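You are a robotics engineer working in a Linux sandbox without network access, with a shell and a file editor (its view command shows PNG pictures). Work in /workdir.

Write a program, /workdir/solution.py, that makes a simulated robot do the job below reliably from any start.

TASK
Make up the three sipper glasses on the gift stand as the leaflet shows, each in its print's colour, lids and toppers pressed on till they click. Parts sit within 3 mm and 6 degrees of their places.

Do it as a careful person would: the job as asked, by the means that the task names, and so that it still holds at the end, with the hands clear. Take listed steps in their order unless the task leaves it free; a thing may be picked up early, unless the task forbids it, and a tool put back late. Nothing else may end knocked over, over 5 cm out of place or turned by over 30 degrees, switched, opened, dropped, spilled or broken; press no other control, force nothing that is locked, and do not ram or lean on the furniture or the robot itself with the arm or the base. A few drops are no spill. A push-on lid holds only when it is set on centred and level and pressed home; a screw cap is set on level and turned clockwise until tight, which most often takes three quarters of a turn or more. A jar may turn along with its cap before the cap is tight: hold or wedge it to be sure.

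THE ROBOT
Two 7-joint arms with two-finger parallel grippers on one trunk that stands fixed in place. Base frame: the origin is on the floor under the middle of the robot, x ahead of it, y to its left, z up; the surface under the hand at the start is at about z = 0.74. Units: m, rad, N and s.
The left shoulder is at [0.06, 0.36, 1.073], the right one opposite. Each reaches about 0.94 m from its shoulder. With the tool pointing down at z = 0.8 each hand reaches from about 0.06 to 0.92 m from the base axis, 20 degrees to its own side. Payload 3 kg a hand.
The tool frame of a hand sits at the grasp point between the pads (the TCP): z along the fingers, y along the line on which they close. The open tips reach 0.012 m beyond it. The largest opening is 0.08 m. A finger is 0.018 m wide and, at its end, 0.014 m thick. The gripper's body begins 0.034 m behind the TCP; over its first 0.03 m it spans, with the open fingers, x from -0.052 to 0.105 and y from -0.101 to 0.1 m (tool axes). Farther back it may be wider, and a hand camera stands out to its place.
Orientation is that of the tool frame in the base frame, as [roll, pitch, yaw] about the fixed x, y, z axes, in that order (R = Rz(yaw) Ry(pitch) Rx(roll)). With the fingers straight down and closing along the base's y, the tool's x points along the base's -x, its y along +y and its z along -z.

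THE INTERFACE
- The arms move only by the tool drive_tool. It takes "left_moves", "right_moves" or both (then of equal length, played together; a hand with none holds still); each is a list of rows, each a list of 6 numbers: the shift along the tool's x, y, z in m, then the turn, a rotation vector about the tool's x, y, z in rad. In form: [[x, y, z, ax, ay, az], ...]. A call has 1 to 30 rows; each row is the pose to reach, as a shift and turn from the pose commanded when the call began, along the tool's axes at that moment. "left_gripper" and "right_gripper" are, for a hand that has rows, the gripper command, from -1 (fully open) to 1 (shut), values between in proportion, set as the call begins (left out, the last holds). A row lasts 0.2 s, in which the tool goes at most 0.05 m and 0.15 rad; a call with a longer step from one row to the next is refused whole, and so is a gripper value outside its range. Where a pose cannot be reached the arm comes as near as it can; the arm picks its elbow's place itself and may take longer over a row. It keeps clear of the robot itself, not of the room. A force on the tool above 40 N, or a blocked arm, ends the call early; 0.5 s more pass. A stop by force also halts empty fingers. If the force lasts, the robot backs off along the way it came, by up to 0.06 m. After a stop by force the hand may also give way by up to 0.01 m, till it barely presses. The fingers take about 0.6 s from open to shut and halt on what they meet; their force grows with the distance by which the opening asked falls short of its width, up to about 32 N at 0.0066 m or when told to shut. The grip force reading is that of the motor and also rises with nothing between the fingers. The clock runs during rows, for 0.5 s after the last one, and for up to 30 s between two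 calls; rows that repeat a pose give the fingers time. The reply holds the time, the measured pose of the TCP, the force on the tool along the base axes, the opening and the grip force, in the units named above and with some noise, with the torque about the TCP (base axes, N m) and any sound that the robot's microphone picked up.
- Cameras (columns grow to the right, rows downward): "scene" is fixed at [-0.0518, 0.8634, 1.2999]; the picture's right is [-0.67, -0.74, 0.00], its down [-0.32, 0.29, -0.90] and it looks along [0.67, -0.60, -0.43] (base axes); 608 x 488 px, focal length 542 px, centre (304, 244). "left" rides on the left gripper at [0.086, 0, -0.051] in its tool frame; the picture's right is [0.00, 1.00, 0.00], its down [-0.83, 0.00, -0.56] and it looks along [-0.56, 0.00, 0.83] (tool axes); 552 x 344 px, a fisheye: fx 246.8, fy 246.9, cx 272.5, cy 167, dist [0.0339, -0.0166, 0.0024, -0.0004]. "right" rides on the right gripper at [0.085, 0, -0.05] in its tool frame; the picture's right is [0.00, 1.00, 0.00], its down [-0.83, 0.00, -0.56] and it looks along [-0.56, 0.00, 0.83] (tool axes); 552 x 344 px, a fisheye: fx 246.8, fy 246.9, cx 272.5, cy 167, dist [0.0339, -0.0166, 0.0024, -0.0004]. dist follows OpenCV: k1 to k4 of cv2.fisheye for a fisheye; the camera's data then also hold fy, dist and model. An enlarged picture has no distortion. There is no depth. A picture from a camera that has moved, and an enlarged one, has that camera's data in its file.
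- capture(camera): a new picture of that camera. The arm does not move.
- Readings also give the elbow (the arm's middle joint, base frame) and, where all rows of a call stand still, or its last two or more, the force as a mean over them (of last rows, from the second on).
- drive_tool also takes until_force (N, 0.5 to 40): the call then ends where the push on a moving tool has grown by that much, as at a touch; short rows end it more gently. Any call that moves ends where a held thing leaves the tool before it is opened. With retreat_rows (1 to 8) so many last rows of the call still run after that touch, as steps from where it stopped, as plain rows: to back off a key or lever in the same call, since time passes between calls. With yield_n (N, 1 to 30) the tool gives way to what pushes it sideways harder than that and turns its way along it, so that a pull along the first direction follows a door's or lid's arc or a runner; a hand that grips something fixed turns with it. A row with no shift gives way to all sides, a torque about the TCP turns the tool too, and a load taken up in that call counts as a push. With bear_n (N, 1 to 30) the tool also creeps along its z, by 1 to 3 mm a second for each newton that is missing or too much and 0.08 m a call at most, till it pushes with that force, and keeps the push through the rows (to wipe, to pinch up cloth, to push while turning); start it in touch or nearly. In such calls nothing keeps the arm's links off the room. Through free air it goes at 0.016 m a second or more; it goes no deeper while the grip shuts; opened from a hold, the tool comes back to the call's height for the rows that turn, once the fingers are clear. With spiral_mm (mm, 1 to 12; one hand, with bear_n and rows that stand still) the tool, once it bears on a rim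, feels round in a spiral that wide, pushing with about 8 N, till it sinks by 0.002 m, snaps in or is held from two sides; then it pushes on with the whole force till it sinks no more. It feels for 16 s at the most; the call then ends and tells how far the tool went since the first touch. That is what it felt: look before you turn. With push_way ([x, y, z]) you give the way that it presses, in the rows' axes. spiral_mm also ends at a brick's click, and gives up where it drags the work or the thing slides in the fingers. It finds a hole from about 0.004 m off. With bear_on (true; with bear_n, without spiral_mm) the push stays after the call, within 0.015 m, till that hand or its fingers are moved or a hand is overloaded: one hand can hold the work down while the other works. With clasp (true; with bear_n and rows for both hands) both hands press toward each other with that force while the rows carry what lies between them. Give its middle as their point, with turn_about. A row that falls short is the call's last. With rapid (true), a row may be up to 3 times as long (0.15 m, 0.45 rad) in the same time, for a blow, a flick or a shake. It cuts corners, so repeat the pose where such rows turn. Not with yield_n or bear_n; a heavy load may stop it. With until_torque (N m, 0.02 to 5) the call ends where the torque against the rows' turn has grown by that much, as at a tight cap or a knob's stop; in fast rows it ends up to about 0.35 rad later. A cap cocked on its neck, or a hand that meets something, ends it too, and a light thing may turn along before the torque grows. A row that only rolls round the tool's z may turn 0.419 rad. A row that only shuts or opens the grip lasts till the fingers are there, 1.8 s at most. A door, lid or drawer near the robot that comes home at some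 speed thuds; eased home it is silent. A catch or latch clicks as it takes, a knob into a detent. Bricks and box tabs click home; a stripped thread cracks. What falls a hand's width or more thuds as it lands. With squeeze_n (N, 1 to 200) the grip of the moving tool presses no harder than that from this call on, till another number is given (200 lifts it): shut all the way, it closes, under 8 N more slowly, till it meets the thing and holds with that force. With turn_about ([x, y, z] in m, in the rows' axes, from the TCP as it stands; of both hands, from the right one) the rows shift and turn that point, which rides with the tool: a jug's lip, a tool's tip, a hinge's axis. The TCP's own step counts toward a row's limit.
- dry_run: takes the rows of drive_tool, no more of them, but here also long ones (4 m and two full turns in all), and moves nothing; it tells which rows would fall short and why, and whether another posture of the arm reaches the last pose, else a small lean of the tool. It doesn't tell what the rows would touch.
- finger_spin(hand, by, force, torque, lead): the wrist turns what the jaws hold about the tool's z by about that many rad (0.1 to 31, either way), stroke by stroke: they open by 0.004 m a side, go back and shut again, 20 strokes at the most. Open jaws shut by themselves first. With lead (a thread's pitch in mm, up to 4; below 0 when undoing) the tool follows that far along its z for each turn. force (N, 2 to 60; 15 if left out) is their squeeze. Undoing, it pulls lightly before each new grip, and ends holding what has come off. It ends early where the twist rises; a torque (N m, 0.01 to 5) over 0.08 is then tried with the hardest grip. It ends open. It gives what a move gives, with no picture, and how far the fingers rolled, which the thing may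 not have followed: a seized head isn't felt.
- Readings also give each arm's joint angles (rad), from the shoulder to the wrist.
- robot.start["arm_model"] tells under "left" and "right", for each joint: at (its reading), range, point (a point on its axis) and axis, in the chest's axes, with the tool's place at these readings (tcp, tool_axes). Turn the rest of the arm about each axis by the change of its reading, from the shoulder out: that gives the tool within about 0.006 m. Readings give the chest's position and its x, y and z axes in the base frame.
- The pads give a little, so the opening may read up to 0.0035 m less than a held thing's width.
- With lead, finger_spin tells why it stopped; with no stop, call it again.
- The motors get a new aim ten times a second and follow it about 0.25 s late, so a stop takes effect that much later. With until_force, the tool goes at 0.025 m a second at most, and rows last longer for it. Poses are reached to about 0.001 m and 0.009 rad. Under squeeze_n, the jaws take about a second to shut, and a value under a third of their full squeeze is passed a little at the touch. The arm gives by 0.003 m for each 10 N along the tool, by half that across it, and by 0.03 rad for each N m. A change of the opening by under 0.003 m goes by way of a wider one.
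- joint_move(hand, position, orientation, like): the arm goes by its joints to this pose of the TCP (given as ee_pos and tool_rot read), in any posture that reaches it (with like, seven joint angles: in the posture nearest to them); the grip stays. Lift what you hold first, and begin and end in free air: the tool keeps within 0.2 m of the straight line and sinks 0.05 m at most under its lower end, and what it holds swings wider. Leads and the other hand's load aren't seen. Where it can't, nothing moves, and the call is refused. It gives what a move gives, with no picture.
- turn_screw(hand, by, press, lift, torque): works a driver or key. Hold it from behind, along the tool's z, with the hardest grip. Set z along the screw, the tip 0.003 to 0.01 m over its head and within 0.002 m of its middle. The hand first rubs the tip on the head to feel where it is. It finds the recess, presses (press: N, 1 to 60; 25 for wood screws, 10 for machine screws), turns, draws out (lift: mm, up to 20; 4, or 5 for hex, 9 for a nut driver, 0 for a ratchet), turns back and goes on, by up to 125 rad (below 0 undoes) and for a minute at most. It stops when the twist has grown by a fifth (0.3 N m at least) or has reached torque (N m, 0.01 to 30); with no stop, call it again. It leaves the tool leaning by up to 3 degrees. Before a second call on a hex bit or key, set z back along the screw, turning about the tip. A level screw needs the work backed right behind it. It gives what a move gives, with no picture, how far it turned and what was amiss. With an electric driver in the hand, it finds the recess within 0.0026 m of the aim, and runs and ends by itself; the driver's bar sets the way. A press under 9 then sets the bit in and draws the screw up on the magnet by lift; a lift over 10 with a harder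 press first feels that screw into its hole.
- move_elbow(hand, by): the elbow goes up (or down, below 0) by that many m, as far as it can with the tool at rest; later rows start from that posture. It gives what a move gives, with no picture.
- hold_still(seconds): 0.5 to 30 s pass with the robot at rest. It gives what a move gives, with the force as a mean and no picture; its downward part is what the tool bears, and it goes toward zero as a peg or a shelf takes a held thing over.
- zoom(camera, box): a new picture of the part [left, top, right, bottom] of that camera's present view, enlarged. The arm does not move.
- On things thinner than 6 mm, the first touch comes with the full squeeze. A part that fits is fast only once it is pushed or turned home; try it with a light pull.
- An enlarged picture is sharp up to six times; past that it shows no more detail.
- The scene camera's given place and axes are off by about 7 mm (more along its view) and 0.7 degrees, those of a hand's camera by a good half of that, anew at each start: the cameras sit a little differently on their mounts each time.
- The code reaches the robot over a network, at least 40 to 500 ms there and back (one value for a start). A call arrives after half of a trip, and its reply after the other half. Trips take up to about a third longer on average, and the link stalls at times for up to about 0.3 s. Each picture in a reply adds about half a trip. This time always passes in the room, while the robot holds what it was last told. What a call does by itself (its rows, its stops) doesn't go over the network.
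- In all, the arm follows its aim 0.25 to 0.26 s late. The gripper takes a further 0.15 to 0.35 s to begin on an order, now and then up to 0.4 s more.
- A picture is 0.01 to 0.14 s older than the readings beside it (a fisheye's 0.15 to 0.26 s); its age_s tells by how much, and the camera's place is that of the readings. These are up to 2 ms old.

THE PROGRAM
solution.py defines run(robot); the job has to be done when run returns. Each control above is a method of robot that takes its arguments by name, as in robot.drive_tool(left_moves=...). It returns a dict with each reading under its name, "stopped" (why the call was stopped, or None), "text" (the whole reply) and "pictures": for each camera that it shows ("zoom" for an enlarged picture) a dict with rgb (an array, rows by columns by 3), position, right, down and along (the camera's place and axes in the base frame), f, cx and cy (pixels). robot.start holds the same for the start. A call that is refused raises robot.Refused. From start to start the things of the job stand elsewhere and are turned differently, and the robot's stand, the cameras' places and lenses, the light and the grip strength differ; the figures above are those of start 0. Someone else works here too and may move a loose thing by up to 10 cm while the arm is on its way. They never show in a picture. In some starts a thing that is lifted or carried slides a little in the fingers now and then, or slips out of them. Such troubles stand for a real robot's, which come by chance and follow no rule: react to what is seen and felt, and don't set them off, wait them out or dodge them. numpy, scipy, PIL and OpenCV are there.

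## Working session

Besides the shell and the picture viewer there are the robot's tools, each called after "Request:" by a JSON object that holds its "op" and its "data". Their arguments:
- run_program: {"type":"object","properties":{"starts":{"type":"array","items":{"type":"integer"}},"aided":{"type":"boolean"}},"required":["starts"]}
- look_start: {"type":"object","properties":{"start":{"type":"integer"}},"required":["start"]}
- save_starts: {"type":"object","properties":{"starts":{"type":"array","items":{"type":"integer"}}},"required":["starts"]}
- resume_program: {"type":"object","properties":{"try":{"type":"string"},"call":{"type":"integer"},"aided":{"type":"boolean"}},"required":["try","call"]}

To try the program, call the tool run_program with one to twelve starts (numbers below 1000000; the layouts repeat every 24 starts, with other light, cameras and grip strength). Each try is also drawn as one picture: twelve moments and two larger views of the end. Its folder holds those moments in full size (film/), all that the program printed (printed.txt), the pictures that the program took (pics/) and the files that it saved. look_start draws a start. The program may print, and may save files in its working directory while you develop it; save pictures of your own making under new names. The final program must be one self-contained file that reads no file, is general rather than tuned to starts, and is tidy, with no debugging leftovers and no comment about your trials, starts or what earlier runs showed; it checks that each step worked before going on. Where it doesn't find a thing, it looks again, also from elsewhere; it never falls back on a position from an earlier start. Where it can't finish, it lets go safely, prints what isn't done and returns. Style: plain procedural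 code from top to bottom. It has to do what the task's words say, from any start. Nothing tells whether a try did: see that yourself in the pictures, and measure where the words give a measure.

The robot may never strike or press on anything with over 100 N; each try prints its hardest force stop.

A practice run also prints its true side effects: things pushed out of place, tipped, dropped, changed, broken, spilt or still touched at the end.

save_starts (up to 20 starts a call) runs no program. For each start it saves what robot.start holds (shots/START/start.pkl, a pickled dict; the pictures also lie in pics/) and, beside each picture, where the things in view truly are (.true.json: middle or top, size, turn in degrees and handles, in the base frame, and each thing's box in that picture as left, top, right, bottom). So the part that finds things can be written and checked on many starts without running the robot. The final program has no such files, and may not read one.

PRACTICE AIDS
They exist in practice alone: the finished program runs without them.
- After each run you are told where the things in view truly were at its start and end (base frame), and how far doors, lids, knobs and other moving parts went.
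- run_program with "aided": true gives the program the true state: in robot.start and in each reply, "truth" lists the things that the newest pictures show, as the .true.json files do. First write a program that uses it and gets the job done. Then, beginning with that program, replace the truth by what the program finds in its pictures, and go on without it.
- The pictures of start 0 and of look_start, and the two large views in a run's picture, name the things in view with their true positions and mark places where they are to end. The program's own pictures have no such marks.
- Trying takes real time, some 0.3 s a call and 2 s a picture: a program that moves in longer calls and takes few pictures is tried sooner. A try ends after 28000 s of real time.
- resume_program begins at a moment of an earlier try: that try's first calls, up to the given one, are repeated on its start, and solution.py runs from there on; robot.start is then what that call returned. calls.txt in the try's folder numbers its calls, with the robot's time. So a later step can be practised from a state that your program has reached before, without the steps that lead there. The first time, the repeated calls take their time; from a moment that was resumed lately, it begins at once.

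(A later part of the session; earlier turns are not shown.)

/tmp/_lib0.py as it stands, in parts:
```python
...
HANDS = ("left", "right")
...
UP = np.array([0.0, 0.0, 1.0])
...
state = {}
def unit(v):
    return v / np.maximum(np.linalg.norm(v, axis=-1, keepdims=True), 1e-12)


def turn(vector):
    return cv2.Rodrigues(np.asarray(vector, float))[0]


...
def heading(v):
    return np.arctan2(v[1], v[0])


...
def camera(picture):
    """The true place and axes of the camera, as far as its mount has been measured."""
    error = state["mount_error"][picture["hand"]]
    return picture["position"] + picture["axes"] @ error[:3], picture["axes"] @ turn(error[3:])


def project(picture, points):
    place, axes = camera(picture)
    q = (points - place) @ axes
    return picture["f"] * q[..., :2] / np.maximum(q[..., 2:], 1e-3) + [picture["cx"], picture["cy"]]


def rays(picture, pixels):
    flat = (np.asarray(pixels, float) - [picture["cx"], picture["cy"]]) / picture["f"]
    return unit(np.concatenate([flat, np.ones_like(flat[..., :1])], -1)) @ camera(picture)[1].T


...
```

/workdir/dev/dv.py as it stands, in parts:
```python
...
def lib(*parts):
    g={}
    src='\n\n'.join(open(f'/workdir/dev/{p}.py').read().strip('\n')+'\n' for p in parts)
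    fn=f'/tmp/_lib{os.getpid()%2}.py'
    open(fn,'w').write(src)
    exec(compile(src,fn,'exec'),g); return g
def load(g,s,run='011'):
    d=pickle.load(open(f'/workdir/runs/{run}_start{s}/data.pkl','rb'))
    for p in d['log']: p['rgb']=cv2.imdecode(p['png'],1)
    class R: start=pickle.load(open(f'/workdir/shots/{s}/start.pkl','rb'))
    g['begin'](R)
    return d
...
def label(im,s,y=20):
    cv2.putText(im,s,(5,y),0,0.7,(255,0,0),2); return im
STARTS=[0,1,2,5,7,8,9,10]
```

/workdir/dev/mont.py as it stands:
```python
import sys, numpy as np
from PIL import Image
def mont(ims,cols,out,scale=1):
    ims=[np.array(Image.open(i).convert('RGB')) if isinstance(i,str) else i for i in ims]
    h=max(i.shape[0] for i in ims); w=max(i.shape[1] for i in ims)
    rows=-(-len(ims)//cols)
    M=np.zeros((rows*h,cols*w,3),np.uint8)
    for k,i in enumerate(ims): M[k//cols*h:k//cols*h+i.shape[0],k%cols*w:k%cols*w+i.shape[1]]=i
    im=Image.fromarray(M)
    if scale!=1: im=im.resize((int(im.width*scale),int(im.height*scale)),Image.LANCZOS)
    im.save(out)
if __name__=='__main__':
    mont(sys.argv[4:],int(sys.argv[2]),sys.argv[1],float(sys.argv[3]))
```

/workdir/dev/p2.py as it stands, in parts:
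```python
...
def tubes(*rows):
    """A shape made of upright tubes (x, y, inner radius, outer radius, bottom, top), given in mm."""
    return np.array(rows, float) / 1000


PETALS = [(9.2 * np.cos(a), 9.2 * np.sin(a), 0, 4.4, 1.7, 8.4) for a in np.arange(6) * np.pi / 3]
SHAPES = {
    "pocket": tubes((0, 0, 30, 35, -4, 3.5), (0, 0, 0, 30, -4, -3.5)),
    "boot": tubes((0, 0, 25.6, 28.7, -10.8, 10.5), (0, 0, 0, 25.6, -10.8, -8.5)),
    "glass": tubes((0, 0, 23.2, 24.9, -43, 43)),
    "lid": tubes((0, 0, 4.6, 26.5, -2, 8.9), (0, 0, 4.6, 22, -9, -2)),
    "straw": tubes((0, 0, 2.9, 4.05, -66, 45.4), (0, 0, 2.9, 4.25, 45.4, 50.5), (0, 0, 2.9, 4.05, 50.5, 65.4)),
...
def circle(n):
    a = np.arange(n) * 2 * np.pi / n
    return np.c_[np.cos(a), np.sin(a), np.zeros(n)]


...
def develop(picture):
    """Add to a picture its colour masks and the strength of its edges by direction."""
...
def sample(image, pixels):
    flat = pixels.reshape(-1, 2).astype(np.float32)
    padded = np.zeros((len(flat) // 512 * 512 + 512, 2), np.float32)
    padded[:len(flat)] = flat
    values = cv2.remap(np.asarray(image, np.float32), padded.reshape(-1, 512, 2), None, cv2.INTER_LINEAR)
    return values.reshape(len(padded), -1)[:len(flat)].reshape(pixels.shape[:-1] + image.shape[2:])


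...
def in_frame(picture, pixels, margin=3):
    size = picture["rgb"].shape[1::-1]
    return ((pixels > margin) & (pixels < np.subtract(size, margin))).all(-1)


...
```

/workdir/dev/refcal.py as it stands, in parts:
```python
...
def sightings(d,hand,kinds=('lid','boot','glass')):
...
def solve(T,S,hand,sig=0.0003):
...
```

View /tmp/m.png

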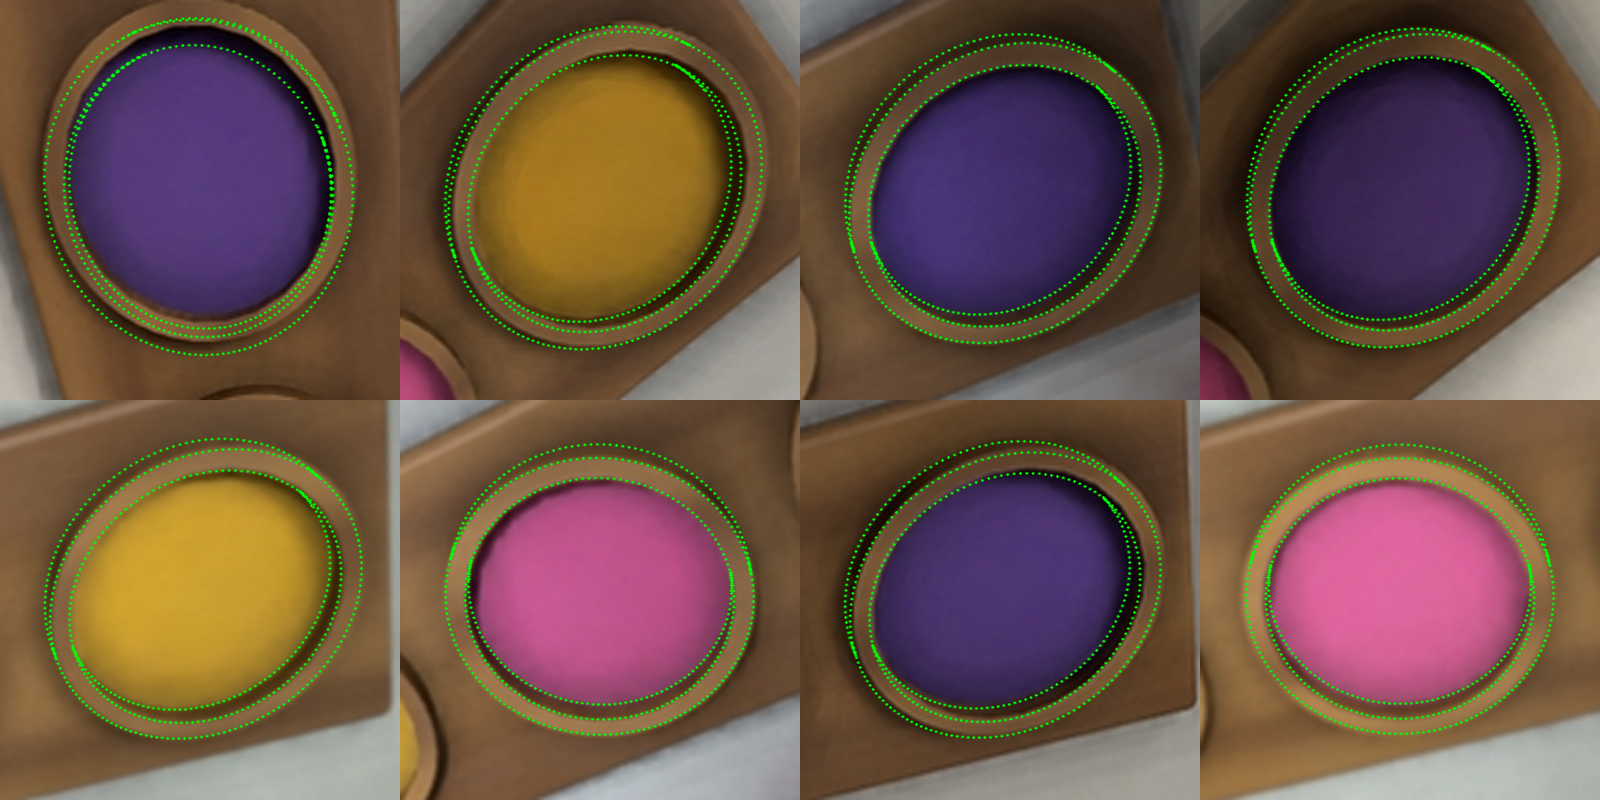

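```bash
cd /workdir; python3 - <<'E'
s=open('dev/p2.py').read()
s=s.replace('''    "pocket": tubes((0, 0, 30, 35, -4, 3.5), (0, 0, 0, 30, -4, -3.5)),
''','''    "stand": tubes(*[(1000 * x, 0, *size) for x in POCKETS.values()
                     for size in ((29.6, 34, -1.3, 6.6), (0, 29.6, -2, 0))]),
''').replace("PETALS =",'POCKETS = {"purple": -0.082, "pink": 0.0, "yellow": 0.082}\nPETALS =')
open('dev/p2.py','w').write(s)
E
cat > /tmp/a.py <<'E'
from dv import *
g=lib('p1','p2'); globals().update(g)
REF=pickle.load(open('dev/ref.pkl','rb'))
X,Y=np.meshgrid(np.arange(.15,1.15,.002),np.arange(-.7,.9,.002),indexing='ij')
ims=[]
for s in STARTS:
    d=load(g,s)
    for hand in HANDS: state['mount_error'][hand]=REF[s,hand]
    pics=[develop(p) for p in d['log'] if p['tag']=='survey']
    P=np.dstack([X,Y,np.full_like(X,.742)])
    st=[]
    for p in pics:
        px=project(p,P); ok=in_frame(p,px)&~((px[...,1]>470)&(abs(px[...,0]-276)<85))
        rgb=p['rgb']/state['white'][p['hand']]; v=sample(rgb,px); v*=200/np.percentile(v[ok].min(1),85)
        st.append(np.where(ok[...,None],v,np.nan))
    import warnings; warnings.simplefilter('ignore')
    im=np.clip(np.nan_to_num(np.nanmedian(np.array(st,np.float32),0),nan=0),0,255).astype(np.uint8)
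    for y in (-.5,-.45,0,.7): im[:,int((y+.7)/.002)]=(255,0,0)
    for x in (.3,1.0): im[int((x-.15)/.002)]=(255,0,0)
    ims.append(label(im[::-1,::-1].copy(),str(s)))
mont(ims,2,'/tmp/m.png')
E
./py /tmp/a.py
```

```text
(no output)
```

View /tmp/m.png

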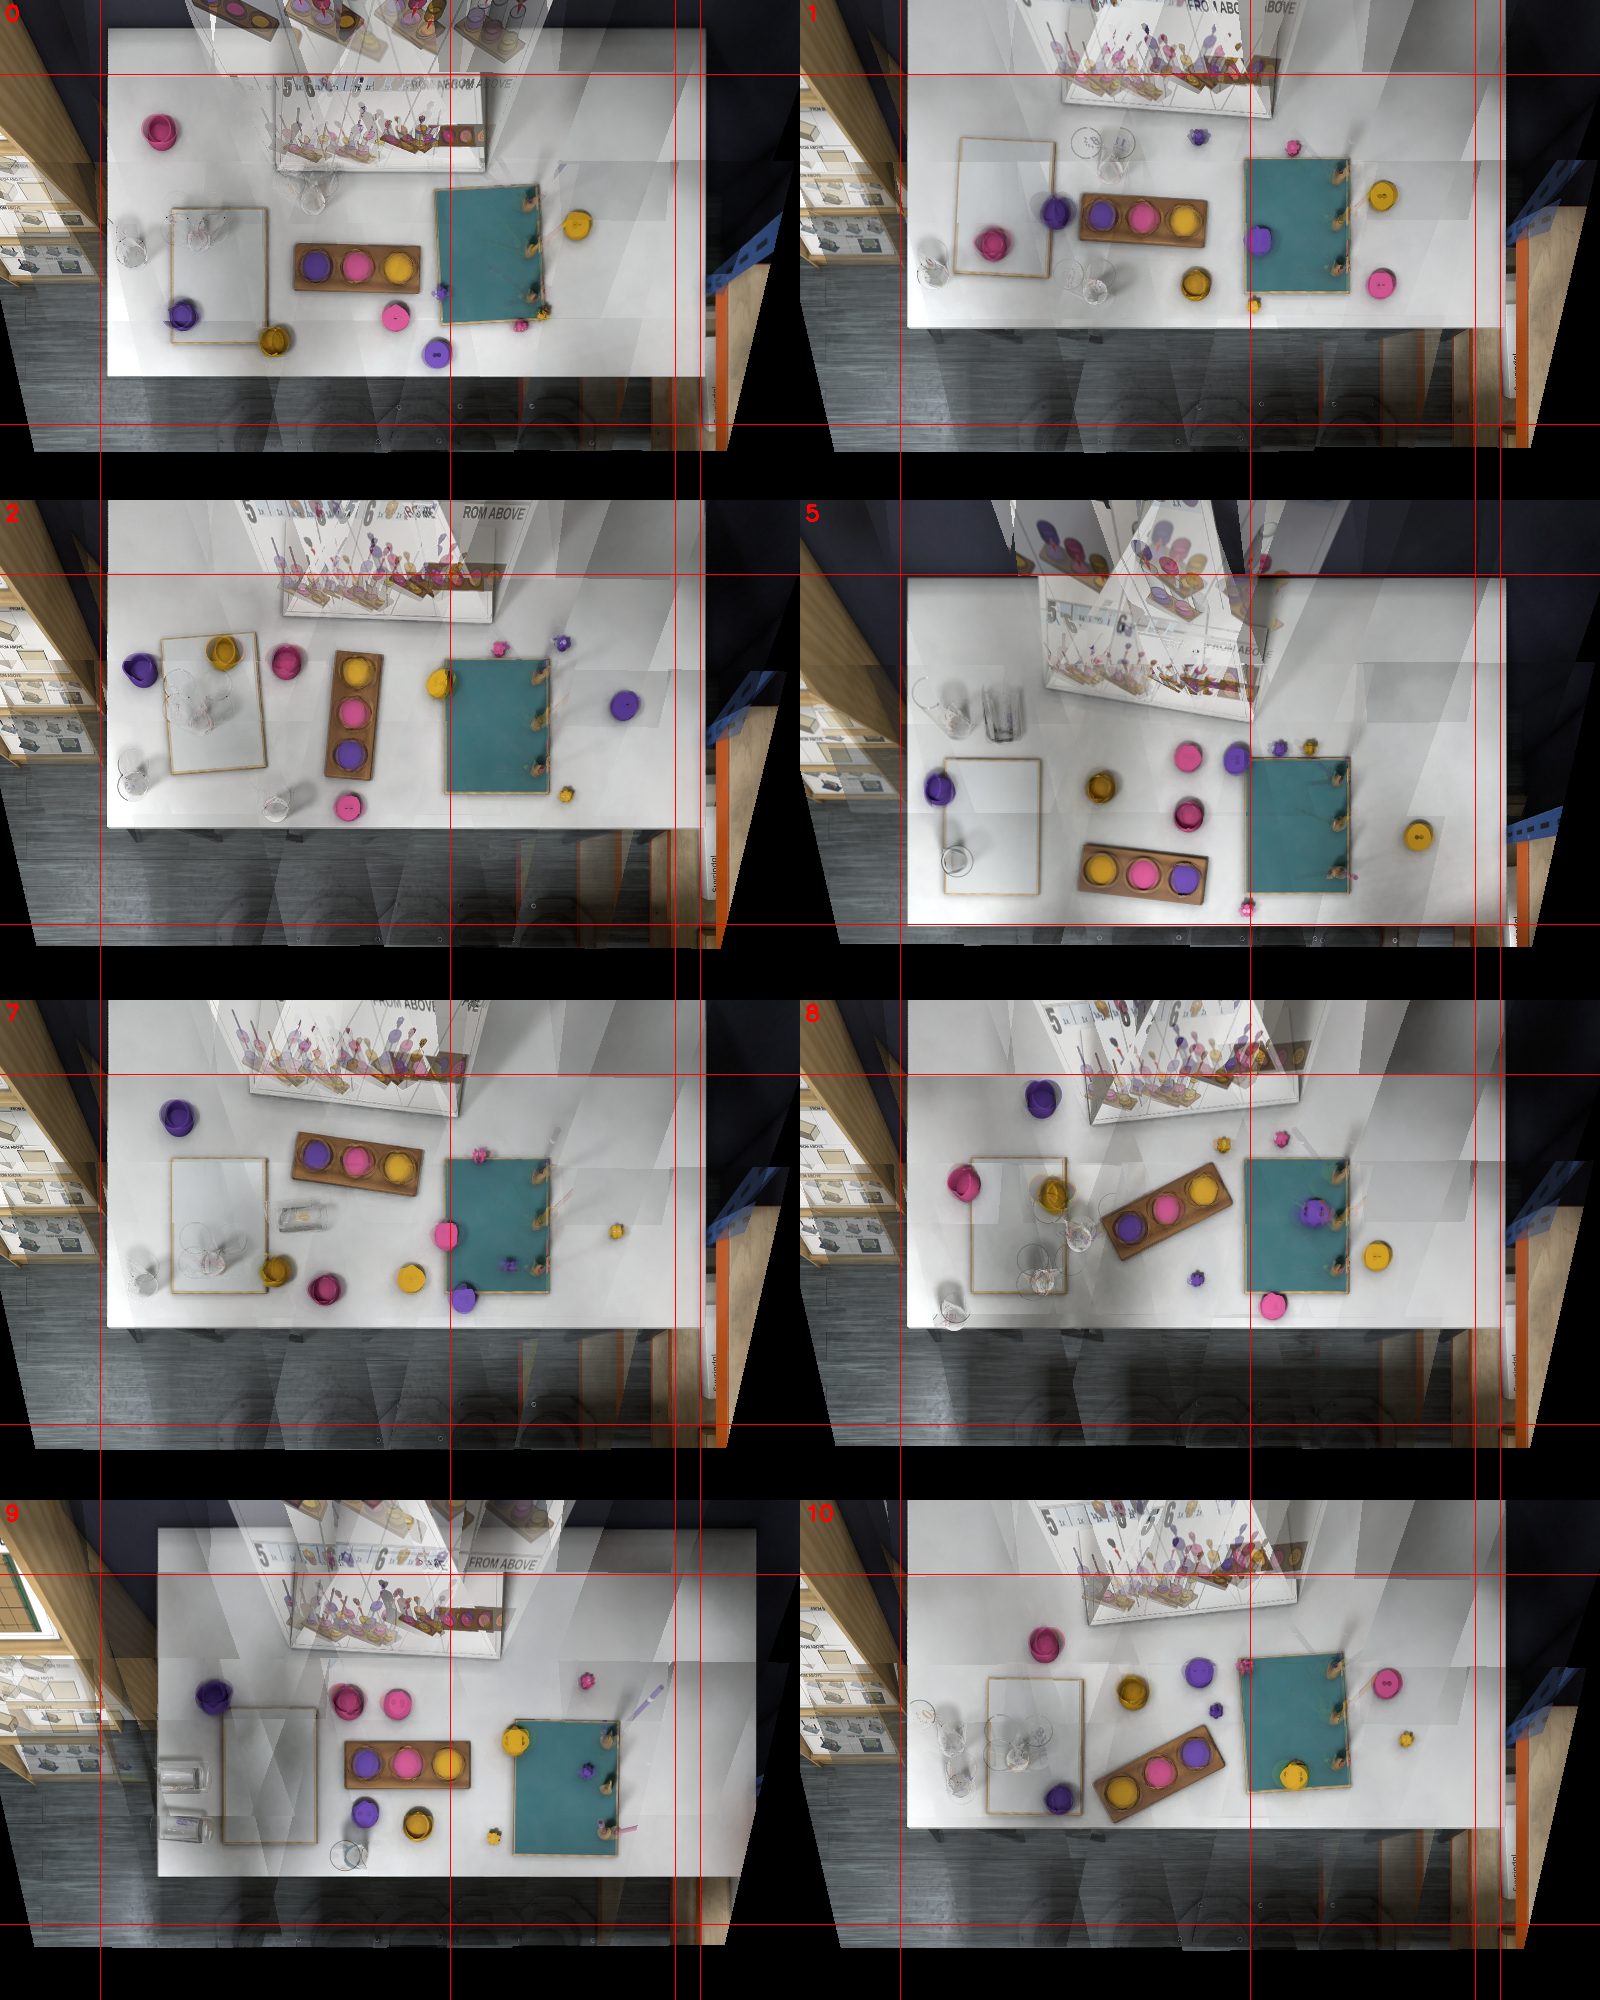

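```bash
cd /workdir; cat > /tmp/a.py <<'E'
from dv import *
g=lib('p1','p2'); globals().update(g)
REF=pickle.load(open('dev/ref.pkl','rb'))
import itertools
def tri(pics):
    sift=cv2.SIFT_create(600); F=[]
    for p in pics:
        k,de=sift.detectAndCompute(cv2.cvtColor(p['rgb'],cv2.COLOR_RGB2GRAY),None)
        F.append((camera(p)[0],rays(p,[x.pt for x in k]),de))
    out=[]
    for (a,ra,da),(b,rb,db) in itertools.combinations(F,2):
        m=cv2.BFMatcher(crossCheck=True).match(da,db)
        u,v=ra[[x.queryIdx for x in m]],rb[[x.trainIdx for x in m]]
        n=np.cross(u,v); nn=(n*n).sum(1)
        s=(np.cross(b-a,v)*n).sum(1)/nn
        ok=(abs(unit(n)@(b-a))<.001)&(s>.05)&(nn>.02)
        out.append((a+u*s[:,None])[ok])
    return np.vstack(out)
ims=[]
for s in STARTS:
    d=load(g,s)
    for hand in HANDS: state['mount_error'][hand]=REF[s,hand]
    pics=[p for p in d['log'] if p['tag']=='survey']
    t0=time.time(); P=tri(pics)
    P=P[(P[:,2]>.77)&(P[:,2]<1.1)&(P[:,0]>.6)&(P[:,0]<1.3)&(abs(P[:,1]-.1)<.5)]
    best=(0,)
    for yaw in np.radians(np.arange(-40,41,1.)):
      for lean in np.radians(np.arange(10,35,1.)):
        n=np.array([np.cos(yaw)*np.cos(lean),np.sin(yaw)*np.cos(lean),-np.sin(lean)])
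        dd=P@n; c=(abs(dd[:,None]-dd)<.002).sum(1)
        if c.max()>best[0]: best=(c.max(),n,dd[c.argmax()])
    I=P[abs(P@best[1]-best[2])<.003]; c=I.mean(0); n=np.linalg.svd(I-c)[2][2]; n*=np.sign(n[0])
    e=unit(np.cross(UP,n)); w=np.cross(n,e); foot=c+w*(.74-c[2])/w[2]
    print(s,len(P),len(I),'yaw',np.degrees(heading(n)).round(1),'lean',np.degrees(np.arcsin(-n[2])).round(1),'ext',np.percentile((I-foot)@e,[0,2,98,100]),np.percentile((I-foot)@w,[0,98,100]),foot,round(time.time()-t0,1))
    A,B=np.meshgrid(np.arange(.3,-.3,-.001),np.arange(.36,-.03,-.001)); G=foot+A[...,None]*e+B[...,None]*w
    st=[]
    for p in pics:
        px=project(p,G); ok=in_frame(p,px)&~((px[...,1]>470)&(abs(px[...,0]-276)<85))
        st.append(np.where(ok[...,None],sample(p['rgb'],px),np.nan))
    import warnings; warnings.simplefilter('ignore')
    im=np.clip(np.nan_to_num(np.nanmedian(np.array(st,np.float32),0))*1.3,0,255).astype(np.uint8)
    for q in I: cv2.circle(im,(int(300-(q-foot)@e*1000),int(360-(q-foot)@w*1000)),2,(0,255,0),-1)
    ims.append(im)
mont(ims,3,'/tmp/m.png')
E
./py /tmp/a.py
```

```text
0 105 85 yaw -0.3 lean 29.9 ext [-0.1751 -0.1749  0.2127  0.2127] [0.0381 0.2056 0.2086] [0.8005 0.1227 0.74  ] 0.5
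1 105 98 yaw -4.1 lean 29.7 ext [-0.2444 -0.2077  0.1391  0.1424] [0.0362 0.1416 0.1423] [0.9258 0.2188 0.74  ] 0.4
2 58 43 yaw -2.2 lean 29.6 ext [-0.2488 -0.2411  0.1283  0.1411] [0.0595 0.1419 0.1453] [0.9069 0.1735 0.74  ] 0.4
5 117 112 yaw -9.6 lean 29.9 ext [-0.1664 -0.1653  0.2215  0.2221] [0.0378 0.2529 0.2618] [0.7295 0.1749 0.74  ] 0.4
7 51 36 yaw -7.3 lean 30.2 ext [-0.1718 -0.1717  0.156   0.1579] [0.0347 0.1384 0.1384] [0.9302 0.1722 0.74  ] 0.4
8 73 67 yaw 6.0 lean 29.9 ext [-0.1991 -0.1757  0.1637  0.181 ] [0.0392 0.1424 0.1427] [0.9129 0.1246 0.74  ] 0.4
9 82 75 yaw -2.8 lean 29.7 ext [-0.1878 -0.1748  0.1889  0.1992] [0.0379 0.1886 0.1923] [0.8371 0.0967 0.74  ] 0.5
10 52 40 yaw 6.1 lean 29.5 ext [-0.1611 -0.157   0.1437  0.146 ] [0.0381 0.1395 0.1462] [0.9103 0.1638 0.74  ] 0.4
```

View /tmp/m.png

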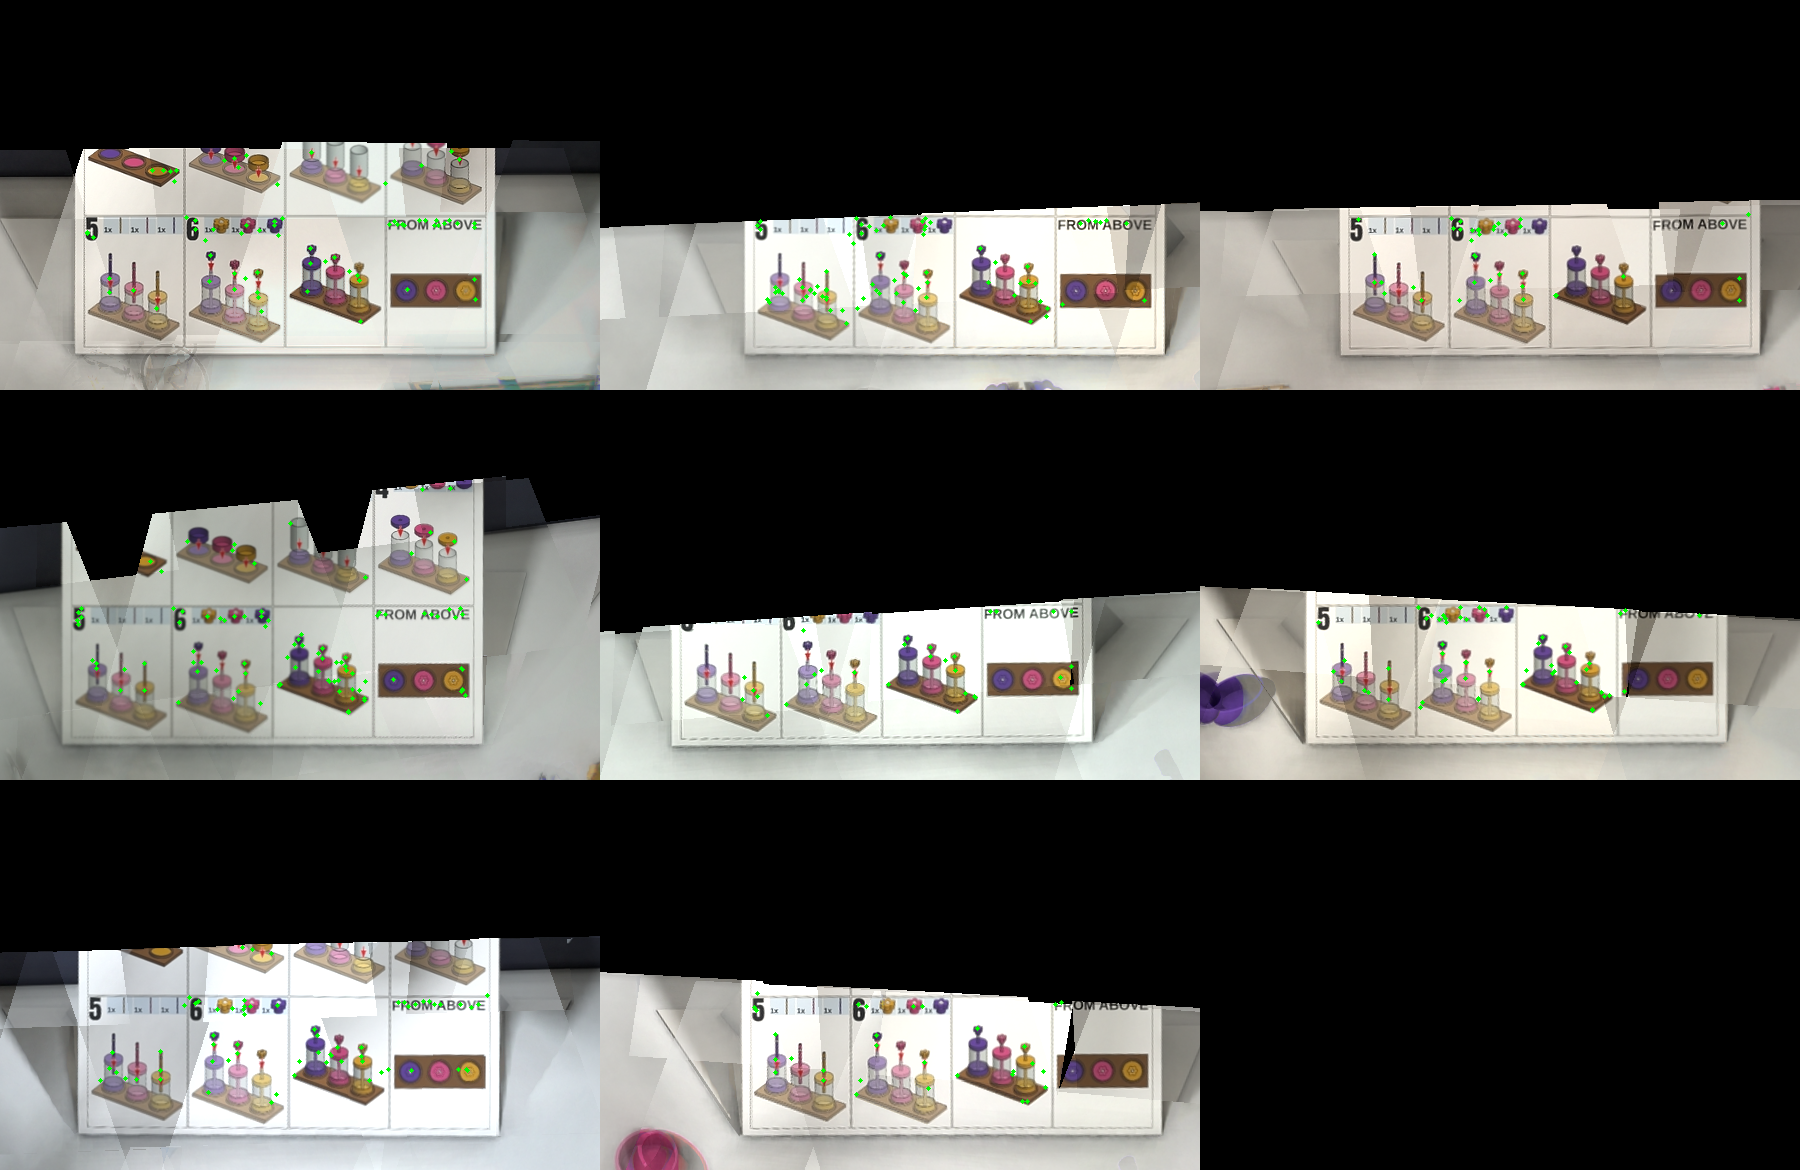

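```bash
cd /workdir; ls runs/005_start1/pics runs/004_start1/pics | head -40; python3 dev/mont.py /tmp/m.png 3 1 runs/005_start1/pics/00[1-3]_zoom.png
```

```text
runs/004_start1/pics:
000_left.json
000_left.png
000_right.json
000_right.png
000_scene.json
000_scene.png
001_zoom.json
001_zoom.png
002_zoom.json
002_zoom.png
003_zoom.json
003_zoom.png
004_zoom.json
004_zoom.png
006_left.json
006_left.png
007_zoom.json
007_zoom.png

runs/005_start1/pics:
000_left.json
000_left.png
000_right.json
000_right.png
000_scene.json
000_scene.png
001_zoom.json
001_zoom.png
003_zoom.json
003_zoom.png
004_zoom.json
004_zoom.png
007_zoom.json
007_zoom.png
008_zoom.json
008_zoom.png
009_zoom.json
009_zoom.png
011_zoom.json
```

View /tmp/m.png

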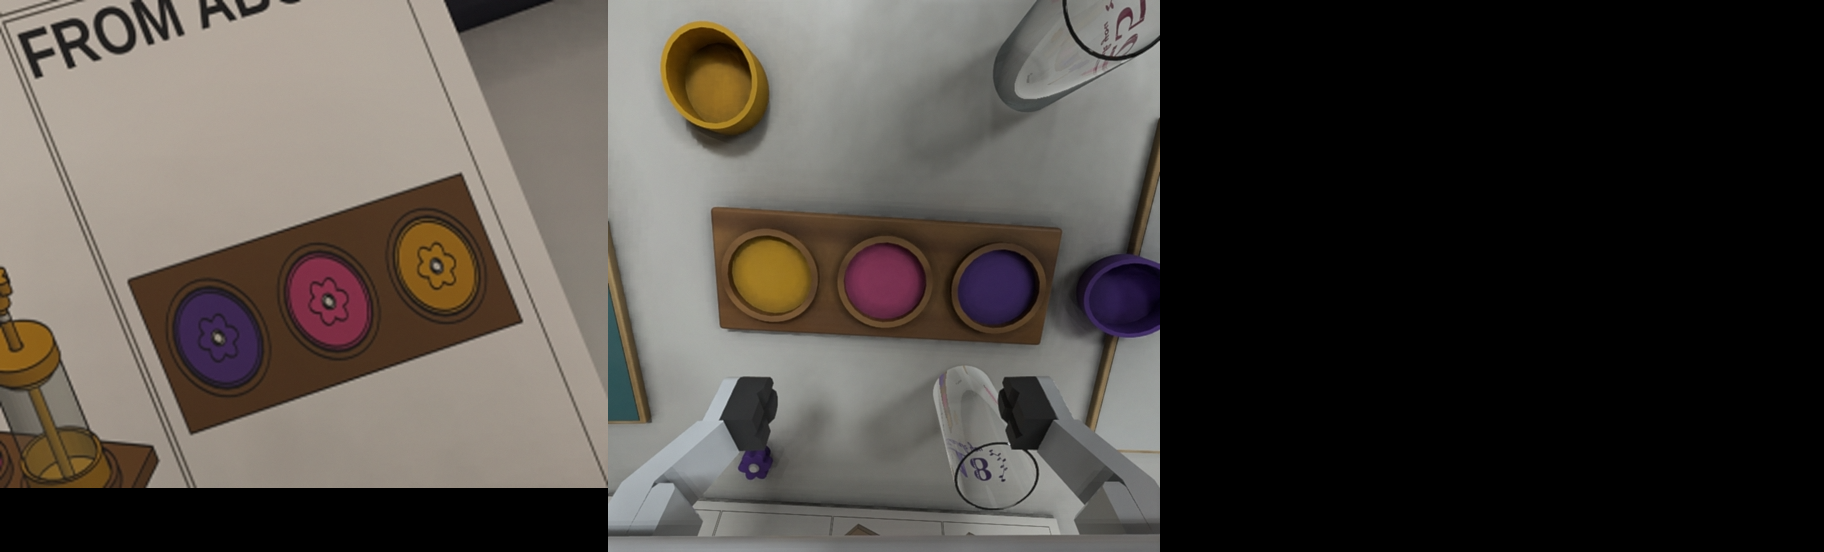

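```bash
cd /workdir; cat > /tmp/a.py <<'E'
import cv2,numpy as np
im=cv2.imread('runs/005_start1/pics/001_zoom.png')
H=cv2.getPerspectiveTransform(np.float32([[128,280],[461,173],[522,321],[191,434]]),np.float32([[0,0],[1500,0],[1500,552],[0,552]]))
cv2.imwrite('/tmp/m.png',np.clip(cv2.warpPerspective(im,H,(1500,552),flags=cv2.INTER_CUBIC)*1.8,0,255))
E
./py /tmp/a.py
```

```text
[ WARN:0@0.057] global loadsave.cpp:1063 imwrite_ Unsupported depth image for selected encoder is fallbacked to CV_8U.
```

View /tmp/m.png

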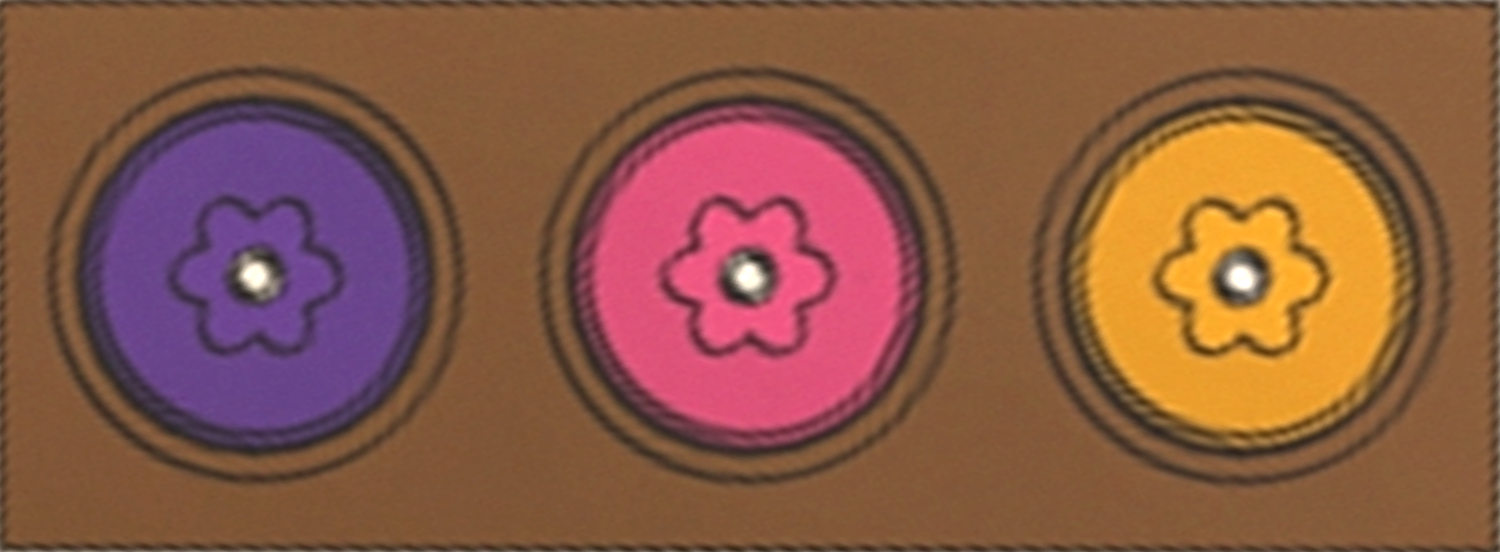

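```bash
cd /workdir
cat > /tmp/a.py <<'E'
from refcal import *
REF=pickle.load(open('dev/ref.pkl','rb'))
for s in STARTS:
    d=load(g,s)
    for hand in HANDS:
        state['mount_error'][hand]=REF[s,hand]
        T,S=sightings(d,hand,('lid','boot'))
        used=sorted({i for _,i,_,_ in S})
        def tcp(x):
            o,a=state['mount'][hand]; q=(np.zeros(3)-o)@a
            return (a@x[:3]+a@turn(x[3:6])@q+o)*1000
        x,r=solve(T,S,hand,.02); dP=x[6:].reshape(-1,3)[used]*1000
        S2=[q for q in S if q[0]['tag']!='close']; y,_=solve(T,S2,hand,.02)
        print(s,hand,sum(q[0]['tag']=='calib' for q in S),'bias',np.median(dP,0).round(1),'sd',dP.std(0).round(1),'tcp vs ref',(tcp(x)-tcp(REF[s,hand])).round(1),'noclose vs all',(tcp(y)-tcp(x)).round(1))
E
./py /tmp/a.py
```

```text
0 left 5 bias [-0.4  0.1  0.3] sd [0.4 0.3 0.5] tcp vs ref [ 0.2  0.  -0.2] noclose vs all [-0.2  0.1 -0. ]
0 right 6 bias [-1.1  1.  -1.3] sd [0.3 0.1 0.7] tcp vs ref [ 0.2 -0.1  0.7] noclose vs all [ 0.1 -0.  -0.2]
1 left 5 bias [-0.1  0.4  1.2] sd [0.2 0.3 0.4] tcp vs ref [-0.2  0.1 -0.8] noclose vs all [-0.2  0.3 -0.1]
1 right 5 bias [-0.5  0.6 -1. ] sd [0.4 0.6 0.6] tcp vs ref [0.2 0.2 0.6] noclose vs all [-0.1  0.1 -0.1]
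2 left 5 bias [-0.3  0.4 -0. ] sd [0.3 0.1 0.1] tcp vs ref [0.2 0.  0.2] noclose vs all [-0.1  0.4 -0.3]
2 right 5 bias [-1.8  0.9 -1. ] sd [0. 0. 0.] tcp vs ref [ 0.1 -0.   0.6] noclose vs all [0. 0. 0.]
5 left 5 bias [-0.5 -0.4  0.4] sd [0.1 0.1 0.4] tcp vs ref [ 0.   0.  -0.5] noclose vs all [-0.  -0.  -0.2]
5 right 3 bias [-1.3 -0.3 -2.2] sd [0.4 0.8 1.4] tcp vs ref [1.4 0.4 1.8] noclose vs all [-0.3  0.4  0.4]
7 left 5 bias [ 0.6 -0.2  0.1] sd [0.3 0.3 1.2] tcp vs ref [-0.1 -0.1 -0.4] noclose vs all [-0.1 -0.   0.2]
7 right 5 bias [-0.1  0.7  0.1] sd [0.  0.1 0.2] tcp vs ref [-0.  -0.3  0.2] noclose vs all [0. 0. 0.]
8 left 6 bias [0.5 0.6 0.5] sd [1.1 1.3 1.8] tcp vs ref [ 0.1  0.  -0.6] noclose vs all [-0.2  0.1  0.1]
8 right 5 bias [-0.8  1.8 -1.8] sd [0.2 0.2 0.8] tcp vs ref [0.4 0.4 1.6] noclose vs all [ 0.3 -0.1 -0.1]
9 left 5 bias [-0.6 -0.9  0.6] sd [0.5 0.3 0.7] tcp vs ref [-0.  -0.  -0.6] noclose vs all [-0.1 -0.2  0. ]
9 right 6 bias [-0.7 -1.3 -0.9] sd [0.5 0.7 1.4] tcp vs ref [0.2 0.3 0.8] noclose vs all [ 0.1  0.  -0.1]
10 left 5 bias [-0.6  0.5  1.1] sd [0.4 0.4 0.1] tcp vs ref [ 0.1 -0.1 -0.9] noclose vs all [-0.3 -0.1 -0.1]
10 right 6 bias [-1.1  1.2 -1.2] sd [0.4 0.2 0.2] tcp vs ref [0.2 0.1 0.6] noclose vs all [-0.3 -0.1 -0. ]
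```

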